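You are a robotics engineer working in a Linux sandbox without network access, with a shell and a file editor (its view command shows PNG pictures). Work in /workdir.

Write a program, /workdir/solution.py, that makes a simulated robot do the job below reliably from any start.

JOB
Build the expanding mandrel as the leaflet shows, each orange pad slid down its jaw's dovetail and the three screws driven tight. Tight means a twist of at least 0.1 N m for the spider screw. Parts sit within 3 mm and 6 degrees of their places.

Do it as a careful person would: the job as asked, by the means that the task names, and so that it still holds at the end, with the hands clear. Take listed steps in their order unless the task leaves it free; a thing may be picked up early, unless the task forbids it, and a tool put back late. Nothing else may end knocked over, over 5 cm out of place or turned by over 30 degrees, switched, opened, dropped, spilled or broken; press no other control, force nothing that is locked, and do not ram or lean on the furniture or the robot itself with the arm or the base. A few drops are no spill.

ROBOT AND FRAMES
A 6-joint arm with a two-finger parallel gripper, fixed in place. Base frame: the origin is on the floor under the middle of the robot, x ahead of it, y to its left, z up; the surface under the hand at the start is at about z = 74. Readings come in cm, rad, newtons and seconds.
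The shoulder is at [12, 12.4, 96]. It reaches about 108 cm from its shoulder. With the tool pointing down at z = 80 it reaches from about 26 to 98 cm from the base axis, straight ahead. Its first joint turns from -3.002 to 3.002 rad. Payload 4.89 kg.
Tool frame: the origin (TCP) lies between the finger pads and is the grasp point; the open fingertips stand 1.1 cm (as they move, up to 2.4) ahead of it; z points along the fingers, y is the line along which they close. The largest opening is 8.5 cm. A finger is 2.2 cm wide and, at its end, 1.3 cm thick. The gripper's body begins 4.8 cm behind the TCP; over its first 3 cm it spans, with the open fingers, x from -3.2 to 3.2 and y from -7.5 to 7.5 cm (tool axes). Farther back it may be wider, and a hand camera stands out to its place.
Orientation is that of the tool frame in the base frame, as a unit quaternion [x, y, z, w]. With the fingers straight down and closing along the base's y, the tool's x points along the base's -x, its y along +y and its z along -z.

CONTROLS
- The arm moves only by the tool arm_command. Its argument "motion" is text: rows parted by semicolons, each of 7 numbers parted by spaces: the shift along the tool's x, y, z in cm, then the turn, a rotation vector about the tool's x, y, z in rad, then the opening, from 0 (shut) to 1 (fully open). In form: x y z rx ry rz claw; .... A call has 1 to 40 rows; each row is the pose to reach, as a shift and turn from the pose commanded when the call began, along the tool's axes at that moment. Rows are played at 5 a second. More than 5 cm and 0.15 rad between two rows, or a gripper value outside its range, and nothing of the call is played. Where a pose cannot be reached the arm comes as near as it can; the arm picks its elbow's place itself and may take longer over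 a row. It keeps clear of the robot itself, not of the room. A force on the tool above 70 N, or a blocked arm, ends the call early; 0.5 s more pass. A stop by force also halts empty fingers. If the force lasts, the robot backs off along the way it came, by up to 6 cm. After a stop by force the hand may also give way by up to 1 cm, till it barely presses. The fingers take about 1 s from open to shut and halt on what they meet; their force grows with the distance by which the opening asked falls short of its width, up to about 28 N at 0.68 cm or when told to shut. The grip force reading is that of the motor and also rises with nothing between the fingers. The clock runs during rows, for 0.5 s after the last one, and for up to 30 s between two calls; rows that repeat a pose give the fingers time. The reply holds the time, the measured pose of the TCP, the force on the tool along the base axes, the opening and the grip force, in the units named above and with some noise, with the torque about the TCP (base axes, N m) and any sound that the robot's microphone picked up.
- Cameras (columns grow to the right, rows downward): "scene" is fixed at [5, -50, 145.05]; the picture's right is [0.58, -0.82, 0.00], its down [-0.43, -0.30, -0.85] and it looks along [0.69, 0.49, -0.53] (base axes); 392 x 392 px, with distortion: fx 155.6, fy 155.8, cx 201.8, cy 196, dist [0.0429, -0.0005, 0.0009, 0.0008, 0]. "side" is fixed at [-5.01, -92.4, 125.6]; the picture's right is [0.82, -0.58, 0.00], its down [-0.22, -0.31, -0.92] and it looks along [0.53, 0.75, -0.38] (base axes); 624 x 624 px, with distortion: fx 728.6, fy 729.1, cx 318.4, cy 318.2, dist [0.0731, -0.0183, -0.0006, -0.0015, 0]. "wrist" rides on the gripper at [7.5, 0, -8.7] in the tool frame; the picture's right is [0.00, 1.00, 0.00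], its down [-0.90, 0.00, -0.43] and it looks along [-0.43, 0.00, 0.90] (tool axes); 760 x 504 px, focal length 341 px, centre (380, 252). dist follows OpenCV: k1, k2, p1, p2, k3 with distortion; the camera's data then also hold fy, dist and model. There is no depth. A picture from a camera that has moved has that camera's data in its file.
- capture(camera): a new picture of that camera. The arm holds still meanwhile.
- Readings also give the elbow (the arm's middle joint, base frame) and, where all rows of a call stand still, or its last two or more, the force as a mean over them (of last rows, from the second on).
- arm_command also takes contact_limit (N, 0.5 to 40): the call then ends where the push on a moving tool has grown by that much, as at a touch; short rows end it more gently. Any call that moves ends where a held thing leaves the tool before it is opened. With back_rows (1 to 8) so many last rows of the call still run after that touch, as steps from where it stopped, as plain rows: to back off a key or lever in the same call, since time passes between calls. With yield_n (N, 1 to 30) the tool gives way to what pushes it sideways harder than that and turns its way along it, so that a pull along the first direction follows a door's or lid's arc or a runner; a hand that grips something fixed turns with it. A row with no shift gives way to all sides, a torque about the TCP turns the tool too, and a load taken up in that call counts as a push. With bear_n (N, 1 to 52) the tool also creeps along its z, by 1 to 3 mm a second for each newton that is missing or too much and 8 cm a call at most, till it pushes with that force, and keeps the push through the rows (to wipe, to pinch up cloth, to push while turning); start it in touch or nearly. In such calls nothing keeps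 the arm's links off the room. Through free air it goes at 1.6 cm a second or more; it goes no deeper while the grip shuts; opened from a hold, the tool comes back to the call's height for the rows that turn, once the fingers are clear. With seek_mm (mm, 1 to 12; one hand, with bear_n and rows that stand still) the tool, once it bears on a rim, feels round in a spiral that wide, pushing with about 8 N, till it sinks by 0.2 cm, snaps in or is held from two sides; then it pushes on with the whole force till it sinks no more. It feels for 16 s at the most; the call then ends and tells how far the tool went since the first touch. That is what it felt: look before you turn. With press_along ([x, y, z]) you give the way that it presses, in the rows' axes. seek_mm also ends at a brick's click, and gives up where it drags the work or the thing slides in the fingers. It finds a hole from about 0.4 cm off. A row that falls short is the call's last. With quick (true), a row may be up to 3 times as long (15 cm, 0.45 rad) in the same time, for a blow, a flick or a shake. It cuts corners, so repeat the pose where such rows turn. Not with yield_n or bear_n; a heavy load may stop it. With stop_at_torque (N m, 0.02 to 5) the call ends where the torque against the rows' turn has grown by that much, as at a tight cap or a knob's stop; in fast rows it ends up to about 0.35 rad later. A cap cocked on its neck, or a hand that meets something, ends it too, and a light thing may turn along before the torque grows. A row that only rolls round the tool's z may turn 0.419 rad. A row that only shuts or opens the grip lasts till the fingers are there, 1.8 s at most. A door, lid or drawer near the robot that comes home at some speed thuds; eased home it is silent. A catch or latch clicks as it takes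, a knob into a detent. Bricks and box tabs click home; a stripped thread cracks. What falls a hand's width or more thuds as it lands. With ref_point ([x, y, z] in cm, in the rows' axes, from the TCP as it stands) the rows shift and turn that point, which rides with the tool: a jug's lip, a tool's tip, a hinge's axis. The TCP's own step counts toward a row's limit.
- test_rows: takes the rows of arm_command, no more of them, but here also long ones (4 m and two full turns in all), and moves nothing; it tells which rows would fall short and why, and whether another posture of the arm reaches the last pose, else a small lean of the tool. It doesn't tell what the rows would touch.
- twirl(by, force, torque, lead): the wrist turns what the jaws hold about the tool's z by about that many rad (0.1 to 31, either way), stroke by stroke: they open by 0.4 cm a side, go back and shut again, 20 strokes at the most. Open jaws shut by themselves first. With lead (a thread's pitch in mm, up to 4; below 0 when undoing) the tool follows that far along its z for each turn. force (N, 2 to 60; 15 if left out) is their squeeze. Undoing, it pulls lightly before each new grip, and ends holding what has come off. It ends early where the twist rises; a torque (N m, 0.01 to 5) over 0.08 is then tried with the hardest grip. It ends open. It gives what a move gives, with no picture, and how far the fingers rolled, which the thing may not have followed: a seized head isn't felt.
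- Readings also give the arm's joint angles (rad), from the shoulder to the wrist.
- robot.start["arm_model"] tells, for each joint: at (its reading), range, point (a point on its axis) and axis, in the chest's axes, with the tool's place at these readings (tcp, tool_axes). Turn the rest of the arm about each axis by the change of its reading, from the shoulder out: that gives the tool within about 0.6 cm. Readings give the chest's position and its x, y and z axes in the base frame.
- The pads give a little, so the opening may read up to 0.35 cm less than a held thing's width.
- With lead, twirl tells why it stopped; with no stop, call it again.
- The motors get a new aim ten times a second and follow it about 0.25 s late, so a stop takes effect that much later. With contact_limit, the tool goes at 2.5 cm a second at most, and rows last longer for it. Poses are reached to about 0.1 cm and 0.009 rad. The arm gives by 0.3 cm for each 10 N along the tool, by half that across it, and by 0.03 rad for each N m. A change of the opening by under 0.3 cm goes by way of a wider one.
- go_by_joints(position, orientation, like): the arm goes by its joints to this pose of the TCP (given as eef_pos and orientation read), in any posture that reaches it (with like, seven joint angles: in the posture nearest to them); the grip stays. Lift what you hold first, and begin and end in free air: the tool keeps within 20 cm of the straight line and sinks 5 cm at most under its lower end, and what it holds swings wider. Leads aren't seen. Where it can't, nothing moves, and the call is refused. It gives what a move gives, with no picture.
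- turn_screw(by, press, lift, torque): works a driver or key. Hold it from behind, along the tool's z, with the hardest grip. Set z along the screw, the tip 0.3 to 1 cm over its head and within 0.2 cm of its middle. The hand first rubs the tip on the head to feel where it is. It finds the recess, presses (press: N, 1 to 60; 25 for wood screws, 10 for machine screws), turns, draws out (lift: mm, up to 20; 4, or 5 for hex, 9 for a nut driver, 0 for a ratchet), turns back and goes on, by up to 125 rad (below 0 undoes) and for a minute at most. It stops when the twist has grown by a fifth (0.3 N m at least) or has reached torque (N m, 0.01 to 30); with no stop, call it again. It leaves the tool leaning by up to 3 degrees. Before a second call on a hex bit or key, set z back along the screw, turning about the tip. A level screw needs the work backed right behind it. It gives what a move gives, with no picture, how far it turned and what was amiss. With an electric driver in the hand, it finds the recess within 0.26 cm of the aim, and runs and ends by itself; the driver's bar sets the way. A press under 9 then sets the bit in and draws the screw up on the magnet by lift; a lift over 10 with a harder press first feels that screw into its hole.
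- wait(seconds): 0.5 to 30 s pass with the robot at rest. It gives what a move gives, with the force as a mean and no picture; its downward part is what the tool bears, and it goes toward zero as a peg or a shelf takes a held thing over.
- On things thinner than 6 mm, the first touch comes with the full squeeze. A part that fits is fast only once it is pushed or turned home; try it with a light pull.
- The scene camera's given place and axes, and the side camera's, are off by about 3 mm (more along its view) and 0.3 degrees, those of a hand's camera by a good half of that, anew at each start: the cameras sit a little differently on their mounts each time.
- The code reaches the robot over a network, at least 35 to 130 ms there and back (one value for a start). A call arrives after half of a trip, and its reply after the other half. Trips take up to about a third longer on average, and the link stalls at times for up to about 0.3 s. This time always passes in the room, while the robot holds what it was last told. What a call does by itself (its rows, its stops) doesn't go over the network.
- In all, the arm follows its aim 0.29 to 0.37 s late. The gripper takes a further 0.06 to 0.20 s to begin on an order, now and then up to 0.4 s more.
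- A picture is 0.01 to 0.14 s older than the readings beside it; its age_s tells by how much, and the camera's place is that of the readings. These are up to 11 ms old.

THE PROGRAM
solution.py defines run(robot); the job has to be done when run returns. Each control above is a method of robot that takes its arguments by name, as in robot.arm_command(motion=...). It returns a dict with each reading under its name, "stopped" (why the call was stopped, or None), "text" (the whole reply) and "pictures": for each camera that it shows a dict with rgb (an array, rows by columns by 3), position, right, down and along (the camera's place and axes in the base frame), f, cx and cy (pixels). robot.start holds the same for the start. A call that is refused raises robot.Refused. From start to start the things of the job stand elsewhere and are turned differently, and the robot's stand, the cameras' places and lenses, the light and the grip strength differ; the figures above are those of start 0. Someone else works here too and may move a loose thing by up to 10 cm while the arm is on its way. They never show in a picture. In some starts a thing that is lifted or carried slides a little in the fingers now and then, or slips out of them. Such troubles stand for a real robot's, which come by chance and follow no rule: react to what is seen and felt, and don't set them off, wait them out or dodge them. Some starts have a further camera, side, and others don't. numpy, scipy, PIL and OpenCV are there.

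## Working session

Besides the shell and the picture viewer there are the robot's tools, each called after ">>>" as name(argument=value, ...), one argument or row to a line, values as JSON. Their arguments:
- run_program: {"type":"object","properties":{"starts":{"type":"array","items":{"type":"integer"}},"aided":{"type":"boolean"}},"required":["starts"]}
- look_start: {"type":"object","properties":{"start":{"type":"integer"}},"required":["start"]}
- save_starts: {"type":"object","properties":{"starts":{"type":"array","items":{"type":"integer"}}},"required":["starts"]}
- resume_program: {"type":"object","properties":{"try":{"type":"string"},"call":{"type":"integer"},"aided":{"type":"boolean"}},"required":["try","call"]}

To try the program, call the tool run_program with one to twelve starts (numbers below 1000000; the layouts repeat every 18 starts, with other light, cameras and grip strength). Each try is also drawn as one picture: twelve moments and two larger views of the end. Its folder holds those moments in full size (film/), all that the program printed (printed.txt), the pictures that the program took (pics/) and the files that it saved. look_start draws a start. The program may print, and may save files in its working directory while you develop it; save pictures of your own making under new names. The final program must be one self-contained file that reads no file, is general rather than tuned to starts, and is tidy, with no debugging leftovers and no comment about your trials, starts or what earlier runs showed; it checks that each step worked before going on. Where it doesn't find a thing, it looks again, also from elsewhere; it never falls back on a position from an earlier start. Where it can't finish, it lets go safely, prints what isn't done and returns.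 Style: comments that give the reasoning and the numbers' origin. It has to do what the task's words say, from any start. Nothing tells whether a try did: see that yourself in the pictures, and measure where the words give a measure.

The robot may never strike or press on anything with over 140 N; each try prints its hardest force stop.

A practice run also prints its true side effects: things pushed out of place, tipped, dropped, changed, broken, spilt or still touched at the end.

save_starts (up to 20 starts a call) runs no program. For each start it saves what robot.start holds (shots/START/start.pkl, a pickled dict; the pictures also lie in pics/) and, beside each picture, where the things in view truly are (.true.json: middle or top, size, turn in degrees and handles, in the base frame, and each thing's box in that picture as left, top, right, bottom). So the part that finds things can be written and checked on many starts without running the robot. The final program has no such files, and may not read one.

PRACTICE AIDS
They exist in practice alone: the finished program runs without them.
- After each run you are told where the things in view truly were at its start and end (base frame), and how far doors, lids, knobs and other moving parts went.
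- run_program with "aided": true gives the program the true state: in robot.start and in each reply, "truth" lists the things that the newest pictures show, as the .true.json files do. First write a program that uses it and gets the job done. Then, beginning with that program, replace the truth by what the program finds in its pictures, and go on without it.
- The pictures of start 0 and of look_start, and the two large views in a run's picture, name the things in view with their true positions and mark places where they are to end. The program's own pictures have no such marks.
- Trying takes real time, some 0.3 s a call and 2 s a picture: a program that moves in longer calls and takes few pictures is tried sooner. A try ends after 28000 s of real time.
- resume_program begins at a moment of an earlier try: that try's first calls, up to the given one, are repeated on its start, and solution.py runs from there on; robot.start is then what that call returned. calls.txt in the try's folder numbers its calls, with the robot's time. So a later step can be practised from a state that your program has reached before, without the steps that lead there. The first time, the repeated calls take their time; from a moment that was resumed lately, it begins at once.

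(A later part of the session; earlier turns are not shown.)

>>> run_program(
  starts=[1056,1057,1058,1059,1060,1061,1062,1063,1064,1065,1066,1067],
)

```text
start 1056: the program ran to its end; ended at 1113 s after 544 calls; force stops 0; side effects: none; picture: runs/043_start1056/film.png
truly, at the start (base frame, cm): mandrel jaw middle [37.9, 20.7, 76.1], turned 87.0 degrees; orange rubber pad middle [42.2, 45.9, 75.7], turned 25.0 degrees; mandrel jaw middle [90.6, -14.4, 76.1], turned 12.0 degrees; orange rubber pad middle [41.2, 38.5, 75.7], turned -3.0 degrees; mandrel jaw middle [72.2, -14.6, 76.1], turned 162.0 degrees; orange rubber pad middle [33.1, 26.3, 75.7], turned 5.0 degrees; mandrel jaw middle [79.0, -8.9, 76.1], turned 80.0 degrees; orange rubber pad middle [70.4, 8.9, 75.7], turned -82.0 degrees; mandrel jaw middle [72.2, -3.0, 76.1], turned 125.0 degrees; orange rubber pad middle [30.5, 34.5, 75.7], turned -164.0 degrees; mandrel jaw middle [61.5, -3.0, 76.1], turned 59.0 degrees; orange rubber pad middle [59.4, 49.0, 75.7], turned -148.0 degrees; green return spring middle [59.4, 27.5, 74.9], turned 97.0 degrees; white spreader cone middle [54.9, 34.9, 76.0], turned 180.0 degrees; blue retaining spider middle [28.1, 51.4, 74.9], turned -125.0 degrees; spider screw middle [74.7, 2.6, 74.9], turned 70.0 degrees
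truly, at the end (base frame, cm): mandrel jaw middle [50.8, 18.3, 78.7], turned 135.0 degrees; orange rubber pad middle [64.1, 16.0, 79.1], turned 15.0 degrees; mandrel jaw middle [49.2, 12.0, 78.7], turned -165.0 degrees; orange rubber pad middle [46.7, 11.3, 79.1], turned -164.0 degrees; mandrel jaw middle [53.7, 7.5, 78.7], turned -105.0 degrees; orange rubber pad middle [49.0, 20.1, 79.1], turned 135.0 degrees; mandrel jaw middle [60.0, 9.1, 78.7], turned -45.0 degrees; orange rubber pad middle [61.8, 7.3, 79.1], turned -45.0 degrees; mandrel jaw middle [61.7, 15.3, 78.7], turned 15.0 degrees; orange rubber pad middle [57.6, 22.3, 79.1], turned 75.0 degrees; mandrel jaw middle [57.0, 19.9, 78.7], turned 75.0 degrees; orange rubber pad middle [53.0, 5.0, 79.1], turned -105.0 degrees; green return spring middle [55.3, 13.7, 77.5], turned 95.0 degrees; white spreader cone middle [55.4, 13.7, 80.4], turned 166.0 degrees; blue retaining spider middle [54.9, 15.4, 83.4], turned -165.0 degrees; spider screw middle [53.6, 20.5, 82.6], turned 33.0 degrees
The mandrel is built, its screws tight.

start 1057: the program ran to its end; ended at 1361 s after 614 calls; force stops 0; side effects: none; picture: runs/043_start1057/film.png
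truly, at the start (base frame, cm): mandrel jaw middle [13.6, 54.4, 76.1], turned 12.0 degrees; orange rubber pad middle [2.1, 59.6, 75.7], turned -136.0 degrees; mandrel jaw middle [59.1, 68.3, 76.1], turned 42.0 degrees; orange rubber pad middle [-3.1, 63.4, 75.7], turned 142.0 degrees; mandrel jaw middle [50.4, 88.3, 76.1], turned 171.0 degrees; orange rubber pad middle [-13.8, 70.7, 75.7], turned -63.0 degrees; mandrel jaw middle [52.9, 70.7, 76.1], turned 93.0 degrees; orange rubber pad middle [-18.5, 64.7, 75.7], turned -42.0 degrees; mandrel jaw middle [35.6, 56.6, 76.1], turned -48.0 degrees; orange rubber pad middle [-11.0, 58.4, 75.7], turned 31.0 degrees; mandrel jaw middle [43.4, 67.3, 76.1], turned -16.0 degrees; orange rubber pad middle [7.0, 60.9, 75.7], turned -125.0 degrees; green return spring middle [31.6, 77.8, 74.9], turned 153.0 degrees; white spreader cone middle [-1.7, 78.6, 76.0], turned -97.0 degrees; blue retaining spider middle [-23.5, 83.2, 74.9], turned 1.0 degrees; spider screw middle [29.8, 71.1, 74.9], turned -120.0 degrees
truly, at the end (base frame, cm): mandrel jaw middle [22.1, 61.0, 78.7], turned -60.0 degrees; orange rubber pad middle [14.5, 74.3, 79.1], turned 120.0 degrees; mandrel jaw middle [12.4, 66.5, 78.7], turned -180.0 degrees; orange rubber pad middle [23.5, 74.2, 79.1], turned 60.0 degrees; mandrel jaw middle [15.8, 61.0, 78.7], turned -120.0 degrees; orange rubber pad middle [23.4, 58.7, 79.1], turned -59.0 degrees; mandrel jaw middle [15.7, 72.2, 78.7], turned 120.0 degrees; orange rubber pad middle [14.6, 58.9, 79.1], turned -120.0 degrees; mandrel jaw middle [25.3, 66.5, 78.7], turned 0.0 degrees; orange rubber pad middle [27.7, 66.5, 79.1], turned 0.0 degrees; mandrel jaw middle [22.2, 72.1, 78.7], turned 60.0 degrees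; orange rubber pad middle [9.9, 66.6, 79.1], turned -180.0 degrees; green return spring middle [19.0, 66.5, 77.5], turned 155.0 degrees; white spreader cone middle [18.9, 66.6, 80.4], turned -123.0 degrees; blue retaining spider middle [18.9, 64.7, 83.4], turned 0.0 degrees; spider screw middle [25.0, 70.1, 82.6], turned 179.0 degrees
The mandrel is built, its screws tight.

start 1058: the program ran to its end; ended at 1564 s after 663 calls; force stops 0; side effects: none; picture: runs/043_start1058/film.png
truly, at the start (base frame, cm): mandrel jaw middle [47.0, 72.2, 76.1], turned -115.0 degrees; orange rubber pad middle [11.1, 70.0, 75.7], turned 132.0 degrees; mandrel jaw middle [48.7, 94.0, 76.1], turned -98.0 degrees; orange rubber pad middle [2.4, 69.2, 75.7], turned -101.0 degrees; mandrel jaw middle [43.9, 77.8, 76.1], turned 17.0 degrees; orange rubber pad middle [-2.6, 63.9, 75.7], turned -66.0 degrees; mandrel jaw middle [18.4, 78.1, 76.1], turned -128.0 degrees; orange rubber pad middle [-11.4, 68.6, 75.7], turned -11.0 degrees; mandrel jaw middle [54.9, 68.2, 76.1], turned -71.0 degrees; orange rubber pad middle [15.2, 66.3, 75.7], turned 62.0 degrees; mandrel jaw middle [61.5, 59.9, 76.1], turned 168.0 degrees; orange rubber pad middle [-6.3, 73.3, 75.7], turned -91.0 degrees; green return spring middle [18.2, 57.1, 74.9], turned -52.0 degrees; white spreader cone middle [12.8, 85.6, 76.0], turned -19.0 degrees; blue retaining spider middle [-11.7, 93.0, 74.9], turned -29.0 degrees; spider screw middle [-4.3, 83.1, 74.9], turned -132.0 degrees
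truly, at the end (base frame, cm): mandrel jaw middle [32.7, 64.5, 78.7], turned -60.0 degrees; orange rubber pad middle [20.6, 70.2, 79.1], turned -179.0 degrees; mandrel jaw middle [32.7, 75.7, 78.7], turned 60.0 degrees; orange rubber pad middle [24.9, 62.3, 79.1], turned -120.0 degrees; mandrel jaw middle [35.9, 70.1, 78.7], turned 1.0 degrees; orange rubber pad middle [34.0, 62.3, 79.1], turned -60.0 degrees; mandrel jaw middle [23.0, 70.1, 78.7], turned 180.0 degrees; orange rubber pad middle [33.9, 77.8, 79.1], turned 60.0 degrees; mandrel jaw middle [26.2, 64.5, 78.7], turned -120.0 degrees; orange rubber pad middle [25.1, 77.9, 79.1], turned 119.0 degrees; mandrel jaw middle [26.3, 75.7, 78.7], turned 120.0 degrees; orange rubber pad middle [38.4, 70.1, 79.1], turned 0.0 degrees; green return spring middle [29.5, 70.1, 77.5], turned -56.0 degrees; white spreader cone middle [29.5, 70.1, 80.4], turned -45.0 degrees; blue retaining spider middle [27.9, 71.0, 83.4], turned -120.0 degrees; spider screw middle [23.4, 73.6, 82.6], turned 111.0 degrees
The mandrel is built, its screws tight.

start 1059: the program ran to its end; ended at 1006 s after 482 calls; force stops 0; side effects: none; picture: runs/043_start1059/film.png
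truly, at the start (base frame, cm): mandrel jaw middle [82.0, 14.7, 76.1], turned -175.0 degrees; orange rubber pad middle [56.1, 31.6, 75.7], turned -135.0 degrees; mandrel jaw middle [89.4, 11.1, 76.1], turned -101.0 degrees; orange rubber pad middle [46.5, 53.9, 75.7], turned -29.0 degrees; mandrel jaw middle [82.4, 9.0, 76.1], turned -36.0 degrees; orange rubber pad middle [35.9, 53.4, 75.7], turned -6.0 degrees; mandrel jaw middle [68.4, 15.7, 76.1], turned 136.0 degrees; orange rubber pad middle [75.1, 14.2, 75.7], turned 156.0 degrees; mandrel jaw middle [108.6, 12.0, 76.1], turned -126.0 degrees; orange rubber pad middle [48.5, 38.2, 75.7], turned -108.0 degrees; mandrel jaw middle [95.2, 7.6, 76.1], turned -86.0 degrees; orange rubber pad middle [49.6, 61.5, 75.7], turned -39.0 degrees; green return spring middle [84.2, 22.4, 74.9], turned -178.0 degrees; white spreader cone middle [64.5, 50.6, 76.0], turned -28.0 degrees; blue retaining spider middle [64.6, 70.2, 74.9], turned -157.0 degrees; spider screw middle [61.3, 23.0, 74.9], turned 155.0 degrees
truly, at the end (base frame, cm): mandrel jaw middle [68.7, 22.5, 78.7], turned -105.0 degrees; orange rubber pad middle [68.1, 20.0, 79.1], turned -104.0 degrees; mandrel jaw middle [65.9, 33.3, 78.7], turned 135.0 degrees; orange rubber pad middle [72.8, 37.4, 79.1], turned 74.0 degrees; mandrel jaw middle [75.0, 24.2, 78.7], turned -45.0 degrees; orange rubber pad middle [79.0, 31.1, 79.1], turned 15.0 degrees; mandrel jaw middle [64.2, 27.0, 78.7], turned -164.0 degrees; orange rubber pad middle [61.8, 26.4, 79.1], turned -165.0 degrees; mandrel jaw middle [72.1, 34.9, 78.7], turned 75.0 degrees; orange rubber pad middle [64.0, 35.2, 79.1], turned 135.0 degrees; mandrel jaw middle [76.6, 30.4, 78.7], turned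 15.0 degrees; orange rubber pad middle [76.8, 22.4, 79.1], turned -45.0 degrees; green return spring middle [70.3, 28.7, 77.5], turned -171.0 degrees; white spreader cone middle [70.4, 28.7, 80.4], turned -42.0 degrees; blue retaining spider middle [69.9, 30.5, 83.4], turned -165.0 degrees; spider screw middle [65.5, 23.8, 82.6], turned 98.0 degrees
The mandrel is built, its screws tight.

start 1060: the program ran to its end; ended at 1017 s after 490 calls; force stops 0; side effects: none; picture: runs/043_start1060/film.png
truly, at the start (base frame, cm): mandrel jaw middle [80.1, 12.7, 76.1], turned 30.0 degrees; orange rubber pad middle [68.9, 31.6, 75.7], turned 103.0 degrees; mandrel jaw middle [78.2, -2.4, 76.1], turned 111.0 degrees; orange rubber pad middle [56.2, 34.0, 75.7], turned 44.0 degrees; mandrel jaw middle [101.6, -1.6, 76.1], turned -107.0 degrees; orange rubber pad middle [39.2, 29.9, 75.7], turned -27.0 degrees; mandrel jaw middle [82.7, -14.9, 76.1], turned -123.0 degrees; orange rubber pad middle [62.3, 27.5, 75.7], turned 120.0 degrees; mandrel jaw middle [66.1, -0.9, 76.1], turned 96.0 degrees; orange rubber pad middle [55.4, 44.3, 75.7], turned 77.0 degrees; mandrel jaw middle [88.4, -1.1, 76.1], turned 79.0 degrees; orange rubber pad middle [52.9, 9.8, 75.7], turned -176.0 degrees; green return spring middle [47.8, 25.8, 74.9], turned -135.0 degrees; white spreader cone middle [67.9, 42.9, 76.0], turned -171.0 degrees; blue retaining spider middle [41.8, 48.2, 74.9], turned 180.0 degrees; spider screw middle [61.8, 2.7, 74.9], turned 34.0 degrees
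truly, at the end (base frame, cm): mandrel jaw middle [67.1, 20.0, 78.7], turned 75.0 degrees; orange rubber pad middle [67.8, 22.5, 79.1], turned 75.0 degrees; mandrel jaw middle [63.8, 7.5, 78.7], turned -105.0 degrees; orange rubber pad middle [74.1, 15.9, 79.1], turned 15.0 degrees; mandrel jaw middle [59.2, 12.0, 78.7], turned -165.0 degrees; orange rubber pad middle [63.3, 5.1, 79.1], turned -105.0 degrees; mandrel jaw middle [70.0, 9.2, 78.7], turned -45.0 degrees; orange rubber pad middle [59.0, 20.1, 79.1], turned 135.0 degrees; mandrel jaw middle [60.9, 18.3, 78.7], turned 135.0 degrees; orange rubber pad middle [71.8, 7.4, 79.1], turned -45.0 degrees; mandrel jaw middle [71.7, 15.4, 78.7], turned 15.0 degrees; orange rubber pad middle [56.8, 11.3, 79.1], turned -165.0 degrees; green return spring middle [65.4, 13.7, 77.5], turned -155.0 degrees; white spreader cone middle [65.5, 13.8, 80.4], turned 175.0 degrees; blue retaining spider middle [65.0, 15.5, 83.4], turned -165.0 degrees; spider screw middle [60.5, 8.8, 82.6], turned -21.0 degrees
The mandrel is built, its screws tight.

start 1061: the program ran to its end; ended at 1559 s after 659 calls; force stops 0; side effects: none; picture: runs/043_start1061/film.png
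truly, at the start (base frame, cm): mandrel jaw middle [88.0, 3.4, 76.1], turned -163.0 degrees; orange rubber pad middle [55.2, 24.3, 75.7], turned -152.0 degrees; mandrel jaw middle [72.2, -1.6, 76.1], turned -100.0 degrees; orange rubber pad middle [38.4, 33.6, 75.7], turned 175.0 degrees; mandrel jaw middle [91.1, -18.6, 76.1], turned -113.0 degrees; orange rubber pad middle [68.5, 27.2, 75.7], turned -117.0 degrees; mandrel jaw middle [65.3, 3.0, 76.1], turned -28.0 degrees; orange rubber pad middle [56.9, 31.2, 75.7], turned -71.0 degrees; mandrel jaw middle [81.5, -10.1, 76.1], turned -49.0 degrees; orange rubber pad middle [45.7, 26.9, 75.7], turned 115.0 degrees; mandrel jaw middle [86.8, 10.6, 76.1], turned -16.0 degrees; orange rubber pad middle [37.3, 41.1, 75.7], turned -136.0 degrees; green return spring middle [74.4, 25.3, 74.9], turned -104.0 degrees; white spreader cone middle [71.9, 37.3, 76.0], turned 82.0 degrees; blue retaining spider middle [54.8, 52.7, 74.9], turned -56.0 degrees; spider screw middle [90.2, -8.4, 74.9], turned -80.0 degrees
truly, at the end (base frame, cm): mandrel jaw middle [74.9, 9.2, 78.7], turned -45.0 degrees; orange rubber pad middle [61.7, 11.4, 79.1], turned -165.0 degrees; mandrel jaw middle [68.7, 7.4, 78.7], turned -105.0 degrees; orange rubber pad middle [76.6, 7.5, 79.1], turned -45.0 degrees; mandrel jaw middle [65.8, 18.2, 78.7], turned 135.0 degrees; orange rubber pad middle [64.1, 19.9, 79.1], turned 135.0 degrees; mandrel jaw middle [72.1, 19.9, 78.7], turned 75.0 degrees; orange rubber pad middle [68.1, 5.0, 79.1], turned -105.0 degrees; mandrel jaw middle [64.2, 12.1, 78.7], turned -165.0 degrees; orange rubber pad middle [72.7, 22.4, 79.1], turned 75.0 degrees; mandrel jaw middle [76.6, 15.3, 78.7], turned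 15.0 degrees; orange rubber pad middle [78.9, 16.0, 79.1], turned 15.0 degrees; green return spring middle [70.4, 13.7, 77.5], turned -121.0 degrees; white spreader cone middle [70.5, 13.7, 80.4], turned 66.0 degrees; blue retaining spider middle [69.1, 12.4, 83.4], turned -45.0 degrees; spider screw middle [68.6, 20.5, 82.6], turned -123.0 degrees
The mandrel is built, its screws tight.

start 1062: the program ran to its end; ended at 1153 s after 564 calls; force stops 0; side effects: none; picture: runs/043_start1062/film.png
truly, at the start (base frame, cm): mandrel jaw middle [62.1, -6.8, 76.1], turned 103.0 degrees; orange rubber pad middle [40.0, 8.4, 75.7], turned 31.0 degrees; mandrel jaw middle [40.7, -27.0, 76.1], turned 172.0 degrees; orange rubber pad middle [55.1, -2.5, 75.7], turned 75.0 degrees; mandrel jaw middle [50.9, -51.8, 76.1], turned -58.0 degrees; orange rubber pad middle [39.7, 26.4, 75.7], turned 118.0 degrees; mandrel jaw middle [38.5, -6.4, 76.1], turned 158.0 degrees; orange rubber pad middle [50.5, 3.5, 75.7], turned -75.0 degrees; mandrel jaw middle [58.8, -41.4, 76.1], turned 122.0 degrees; orange rubber pad middle [46.7, 9.6, 75.7], turned -1.0 degrees; mandrel jaw middle [49.0, -42.9, 76.1], turned 83.0 degrees; orange rubber pad middle [56.7, 10.5, 75.7], turned -132.0 degrees; green return spring middle [46.7, -1.3, 74.9], turned 112.0 degrees; white spreader cone middle [68.8, 1.8, 76.0], turned 140.0 degrees; blue retaining spider middle [53.9, 24.3, 74.9], turned 46.0 degrees; spider screw middle [41.1, 1.1, 74.9], turned -79.0 degrees
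truly, at the end (base frame, cm): mandrel jaw middle [48.9, -8.9, 78.7], turned 90.0 degrees; orange rubber pad middle [41.2, -19.9, 79.1], turned -149.0 degrees; mandrel jaw middle [48.9, -21.8, 78.7], turned -90.0 degrees; orange rubber pad middle [49.0, -6.4, 79.1], turned 90.0 degrees; mandrel jaw middle [54.4, -18.6, 78.7], turned -30.0 degrees; orange rubber pad middle [41.0, -10.8, 79.1], turned 150.0 degrees; mandrel jaw middle [43.3, -18.6, 78.7], turned -149.0 degrees; orange rubber pad middle [56.6, -11.1, 79.1], turned 29.0 degrees; mandrel jaw middle [54.4, -12.2, 78.7], turned 29.0 degrees; orange rubber pad middle [56.6, -19.9, 79.1], turned -30.0 degrees; mandrel jaw middle [43.3, -12.1, 78.7], turned 150.0 degrees; orange rubber pad middle [48.9, -24.3, 79.1], turned -90.0 degrees; green return spring middle [48.9, -15.4, 77.5], turned 92.0 degrees; white spreader cone middle [48.9, -15.4, 80.4], turned 110.0 degrees; blue retaining spider middle [49.8, -16.9, 83.4], turned 30.0 degrees; spider screw middle [52.4, -9.3, 82.6], turned -135.0 degrees
The mandrel is built, its screws tight.

start 1063: the program ran to its end; ended at 1198 s after 570 calls; force stops 0; side effects: none; picture: runs/043_start1063/film.png
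truly, at the start (base frame, cm): mandrel jaw middle [73.1, 17.1, 76.1], turned -112.0 degrees; orange rubber pad middle [47.5, 18.0, 75.7], turned -43.0 degrees; mandrel jaw middle [81.4, 22.7, 76.1], turned -133.0 degrees; orange rubber pad middle [38.0, 29.5, 75.7], turned 158.0 degrees; mandrel jaw middle [92.3, -9.0, 76.1], turned 126.0 degrees; orange rubber pad middle [40.0, 41.6, 75.7], turned -107.0 degrees; mandrel jaw middle [70.7, 4.0, 76.1], turned -53.0 degrees; orange rubber pad middle [41.4, 52.7, 75.7], turned -149.0 degrees; mandrel jaw middle [80.5, -0.1, 76.1], turned -158.0 degrees; orange rubber pad middle [64.4, 39.9, 75.7], turned -5.0 degrees; mandrel jaw middle [56.6, 5.3, 76.1], turned -23.0 degrees; orange rubber pad middle [27.0, 45.0, 75.7], turned 49.0 degrees; green return spring middle [47.5, 29.5, 74.9], turned -77.0 degrees; white spreader cone middle [51.3, 41.7, 76.0], turned -55.0 degrees; blue retaining spider middle [57.5, 60.7, 74.9], turned 89.0 degrees; spider screw middle [87.0, 22.9, 74.9], turned -64.0 degrees
truly, at the end (base frame, cm): mandrel jaw middle [64.9, 14.2, 78.7], turned -45.0 degrees; orange rubber pad middle [54.0, 25.0, 79.1], turned 135.0 degrees; mandrel jaw middle [62.0, 24.9, 78.7], turned 76.0 degrees; orange rubber pad middle [62.6, 27.3, 79.1], turned 75.0 degrees; mandrel jaw middle [55.8, 23.3, 78.7], turned 136.0 degrees; orange rubber pad middle [51.8, 16.3, 79.1], turned -165.0 degrees; mandrel jaw middle [66.5, 20.3, 78.7], turned 14.0 degrees; orange rubber pad middle [58.0, 10.2, 79.1], turned -104.0 degrees; mandrel jaw middle [54.2, 17.0, 78.7], turned -165.0 degrees; orange rubber pad middle [66.7, 12.5, 79.1], turned -45.0 degrees; mandrel jaw middle [58.7, 12.5, 78.7], turned -105.0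 degrees; orange rubber pad middle [68.9, 20.9, 79.1], turned 14.0 degrees; green return spring middle [60.3, 18.8, 77.5], turned -90.0 degrees; white spreader cone middle [60.4, 18.7, 80.4], turned -71.0 degrees; blue retaining spider middle [62.1, 18.2, 83.4], turned 76.0 degrees; spider screw middle [67.2, 16.9, 82.6], turned -125.0 degrees
The mandrel is built, its screws tight.

start 1064: the program ran to its end; ended at 1072 s after 502 calls; force stops 0; side effects: none; picture: runs/043_start1064/film.png
truly, at the start (base frame, cm): mandrel jaw middle [62.5, 21.8, 76.1], turned 105.0 degrees; orange rubber pad middle [33.4, 54.4, 75.7], turned -152.0 degrees; mandrel jaw middle [89.0, 20.4, 76.1], turned 167.0 degrees; orange rubber pad middle [40.3, 45.1, 75.7], turned -142.0 degrees; mandrel jaw middle [80.1, 21.3, 76.1], turned 153.0 degrees; orange rubber pad middle [51.5, 51.0, 75.7], turned -18.0 degrees; mandrel jaw middle [80.7, 28.0, 76.1], turned 37.0 degrees; orange rubber pad middle [56.4, 62.7, 75.7], turned -98.0 degrees; mandrel jaw middle [82.3, 14.1, 76.1], turned -75.0 degrees; orange rubber pad middle [53.7, 28.8, 75.7], turned -88.0 degrees; mandrel jaw middle [103.2, 14.9, 76.1], turned -144.0 degrees; orange rubber pad middle [46.6, 55.4, 75.7], turned 170.0 degrees; green return spring middle [69.2, 50.0, 74.9], turned -40.0 degrees; white spreader cone middle [60.9, 47.4, 76.0], turned -179.0 degrees; blue retaining spider middle [56.4, 79.1, 74.9], turned -164.0 degrees; spider screw middle [70.2, 67.4, 74.9], turned -165.0 degrees
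truly, at the end (base frame, cm): mandrel jaw middle [59.2, 32.0, 78.7], turned -165.0 degrees; orange rubber pad middle [74.1, 36.1, 79.1], turned 16.0 degrees; mandrel jaw middle [70.0, 29.2, 78.7], turned -45.0 degrees; orange rubber pad middle [56.7, 31.4, 79.1], turned -165.0 degrees; mandrel jaw middle [63.8, 27.5, 78.7], turned -105.0 degrees; orange rubber pad middle [67.8, 42.4, 79.1], turned 74.0 degrees; mandrel jaw middle [71.7, 35.4, 78.7], turned 15.0 degrees; orange rubber pad middle [63.2, 25.1, 79.1], turned -105.0 degrees; mandrel jaw middle [67.1, 40.0, 78.7], turned 75.0 degrees; orange rubber pad middle [71.8, 27.5, 79.1], turned -45.0 degrees; mandrel jaw middle [60.9, 38.3, 78.7], turned 135.0 degrees; orange rubber pad middle [59.1, 40.1, 79.1], turned 135.0 degrees; green return spring middle [65.3, 33.7, 77.5], turned -48.0 degrees; white spreader cone middle [65.5, 33.8, 80.4], turned 167.0 degrees; blue retaining spider middle [65.0, 35.5, 83.4], turned -166.0 degrees; spider screw middle [60.5, 28.8, 82.6], turned 110.0 degrees
The mandrel is built, its screws tight.

start 1065: the program ran to its end; ended at 1382 s after 667 calls; force stops 0; side effects: none; picture: runs/043_start1065/film.png
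truly, at the start (base frame, cm): mandrel jaw middle [87.4, 2.2, 76.1], turned 161.0 degrees; orange rubber pad middle [60.8, 41.0, 75.7], turned -12.0 degrees; mandrel jaw middle [70.8, 12.2, 76.1], turned -171.0 degrees; orange rubber pad middle [40.8, 38.5, 75.7], turned 172.0 degrees; mandrel jaw middle [72.5, 27.2, 76.1], turned -176.0 degrees; orange rubber pad middle [47.2, 31.3, 75.7], turned -156.0 degrees; mandrel jaw middle [62.9, 11.7, 76.1], turned 123.0 degrees; orange rubber pad middle [49.6, 38.9, 75.7], turned -42.0 degrees; mandrel jaw middle [56.9, 14.9, 76.1], turned 109.0 degrees; orange rubber pad middle [45.4, 52.6, 75.7], turned 14.0 degrees; mandrel jaw middle [83.3, 12.1, 76.1], turned -40.0 degrees; orange rubber pad middle [55.3, 41.4, 75.7], turned -169.0 degrees; green return spring middle [56.5, 66.0, 74.9], turned 146.0 degrees; white spreader cone middle [59.4, 52.8, 76.0], turned -44.0 degrees; blue retaining spider middle [33.5, 58.3, 74.9], turned 172.0 degrees; spider screw middle [49.9, 26.0, 74.9], turned 52.0 degrees
truly, at the end (base frame, cm): mandrel jaw middle [66.7, 30.3, 78.7], turned 15.0 degrees; orange rubber pad middle [66.7, 22.6, 79.1], turned -45.0 degrees; mandrel jaw middle [64.9, 24.2, 78.7], turned -45.0 degrees; orange rubber pad middle [62.8, 37.3, 79.1], turned 74.0 degrees; mandrel jaw middle [54.2, 27.0, 78.7], turned -165.0 degrees; orange rubber pad middle [51.7, 26.3, 79.1], turned -165.0 degrees; mandrel jaw middle [58.8, 22.4, 78.7], turned -105.0 degrees; orange rubber pad middle [54.3, 34.9, 79.1], turned 135.0 degrees; mandrel jaw middle [56.0, 33.2, 78.7], turned 135.0 degrees; orange rubber pad middle [69.2, 31.0, 79.1], turned 15.0 degrees; mandrel jaw middle [62.1, 34.9, 78.7], turned 75.0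 degrees; orange rubber pad middle [58.2, 20.0, 79.1], turned -105.0 degrees; green return spring middle [60.4, 28.8, 77.5], turned 129.0 degrees; white spreader cone middle [60.5, 28.6, 80.4], turned -58.0 degrees; blue retaining spider middle [62.2, 28.2, 83.4], turned 75.0 degrees; spider screw middle [55.5, 23.7, 82.6], turned -14.0 degrees
The mandrel is built, its screws tight.

start 1066: the program ran to its end; ended at 1281 s after 561 calls; force stops 0; side effects: none; picture: runs/043_start1066/film.png
truly, at the start (base frame, cm): mandrel jaw middle [81.6, 0.2, 76.1], turned -44.0 degrees; orange rubber pad middle [62.5, 5.7, 75.7], turned 167.0 degrees; mandrel jaw middle [89.2, -3.6, 76.1], turned 73.0 degrees; orange rubber pad middle [30.5, 34.6, 75.7], turned -122.0 degrees; mandrel jaw middle [69.8, 4.5, 76.1], turned -98.0 degrees; orange rubber pad middle [41.7, 22.9, 75.7], turned 95.0 degrees; mandrel jaw middle [75.2, 17.4, 76.1], turned 54.0 degrees; orange rubber pad middle [63.6, 42.3, 75.7], turned 5.0 degrees; mandrel jaw middle [75.0, 3.4, 76.1], turned -111.0 degrees; orange rubber pad middle [31.6, 43.3, 75.7], turned -153.0 degrees; mandrel jaw middle [78.5, -11.5, 76.1], turned 24.0 degrees; orange rubber pad middle [56.6, 52.3, 75.7], turned 173.0 degrees; green return spring middle [50.7, 29.1, 74.9], turned 91.0 degrees; white spreader cone middle [51.6, 40.2, 76.0], turned -59.0 degrees; blue retaining spider middle [45.1, 56.2, 74.9], turned 175.0 degrees; spider screw middle [53.5, 9.4, 74.9], turned 121.0 degrees
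truly, at the end (base frame, cm): mandrel jaw middle [66.6, 20.4, 78.7], turned 14.0 degrees; orange rubber pad middle [69.0, 20.9, 79.1], turned 15.0 degrees; mandrel jaw middle [54.1, 17.1, 78.7], turned -165.0 degrees; orange rubber pad middle [58.1, 10.2, 79.1], turned -104.0 degrees; mandrel jaw middle [65.0, 14.2, 78.7], turned -46.0 degrees; orange rubber pad middle [54.1, 25.0, 79.1], turned 135.0 degrees; mandrel jaw middle [62.0, 24.9, 78.7], turned 75.0 degrees; orange rubber pad middle [66.6, 12.4, 79.1], turned -46.0 degrees; mandrel jaw middle [58.8, 12.6, 78.7], turned -105.0 degrees; orange rubber pad middle [51.6, 16.4, 79.1], turned -165.0 degrees; mandrel jaw middle [55.9, 23.2, 78.7], turned 135.0 degrees; orange rubber pad middle [62.6, 27.3, 79.1], turned 75.0 degrees; green return spring middle [60.4, 18.8, 77.5], turned 72.0 degrees; white spreader cone middle [60.4, 18.7, 80.4], turned -74.0 degrees; blue retaining spider middle [59.9, 20.4, 83.4], turned -165.0 degrees; spider screw middle [55.5, 13.8, 82.6], turned 70.0 degrees
The mandrel is built, its screws tight.

start 1067: the program ran to its end; ended at 1259 s after 555 calls; force stops 0; side effects: none; picture: runs/043_start1067/film.png
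truly, at the start (base frame, cm): mandrel jaw middle [93.7, 18.6, 76.1], turned 109.0 degrees; orange rubber pad middle [31.8, 47.6, 75.7], turned -177.0 degrees; mandrel jaw middle [74.1, 31.7, 76.1], turned -157.0 degrees; orange rubber pad middle [45.6, 42.1, 75.7], turned 28.0 degrees; mandrel jaw middle [64.2, 13.5, 76.1], turned -43.0 degrees; orange rubber pad middle [25.7, 63.5, 75.7], turned -74.0 degrees; mandrel jaw middle [94.3, 6.9, 76.1], turned -158.0 degrees; orange rubber pad middle [60.2, 20.9, 75.7], turned 23.0 degrees; mandrel jaw middle [80.3, -2.3, 76.1], turned 108.0 degrees; orange rubber pad middle [46.7, 35.1, 75.7], turned -78.0 degrees; mandrel jaw middle [83.8, 14.7, 76.1], turned -26.0 degrees; orange rubber pad middle [55.2, 69.1, 75.7], turned -41.0 degrees; green return spring middle [70.8, 16.6, 74.9], turned -142.0 degrees; white spreader cone middle [56.3, 55.3, 76.0], turned -23.0 degrees; blue retaining spider middle [41.4, 75.2, 74.9], turned 95.0 degrees; spider screw middle [36.3, 51.7, 74.9], turned -60.0 degrees
truly, at the end (base frame, cm): mandrel jaw middle [55.9, 38.3, 78.7], turned 135.0 degrees; orange rubber pad middle [51.8, 31.5, 79.1], turned -165.0 degrees; mandrel jaw middle [65.0, 29.2, 78.7], turned -45.0 degrees; orange rubber pad middle [62.8, 42.3, 79.1], turned 75.0 degrees; mandrel jaw middle [58.7, 27.6, 78.7], turned -105.0 degrees; orange rubber pad middle [58.1, 25.1, 79.1], turned -105.0 degrees; mandrel jaw middle [66.7, 35.4, 78.7], turned 15.0 degrees; orange rubber pad middle [69.1, 36.1, 79.1], turned 15.0 degrees; mandrel jaw middle [62.1, 39.9, 78.7], turned 75.0 degrees; orange rubber pad middle [54.2, 40.0, 79.1], turned 135.0 degrees; mandrel jaw middle [54.3, 32.1, 78.7], turned -165.0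 degrees; orange rubber pad middle [66.8, 27.5, 79.1], turned -45.0 degrees; green return spring middle [60.5, 33.7, 77.5], turned -129.0 degrees; white spreader cone middle [60.4, 33.8, 80.4], turned -41.0 degrees; blue retaining spider middle [62.1, 33.3, 83.4], turned 76.0 degrees; spider screw middle [67.2, 31.9, 82.6], turned -143.0 degrees
The mandrel is built, its screws tight.
```

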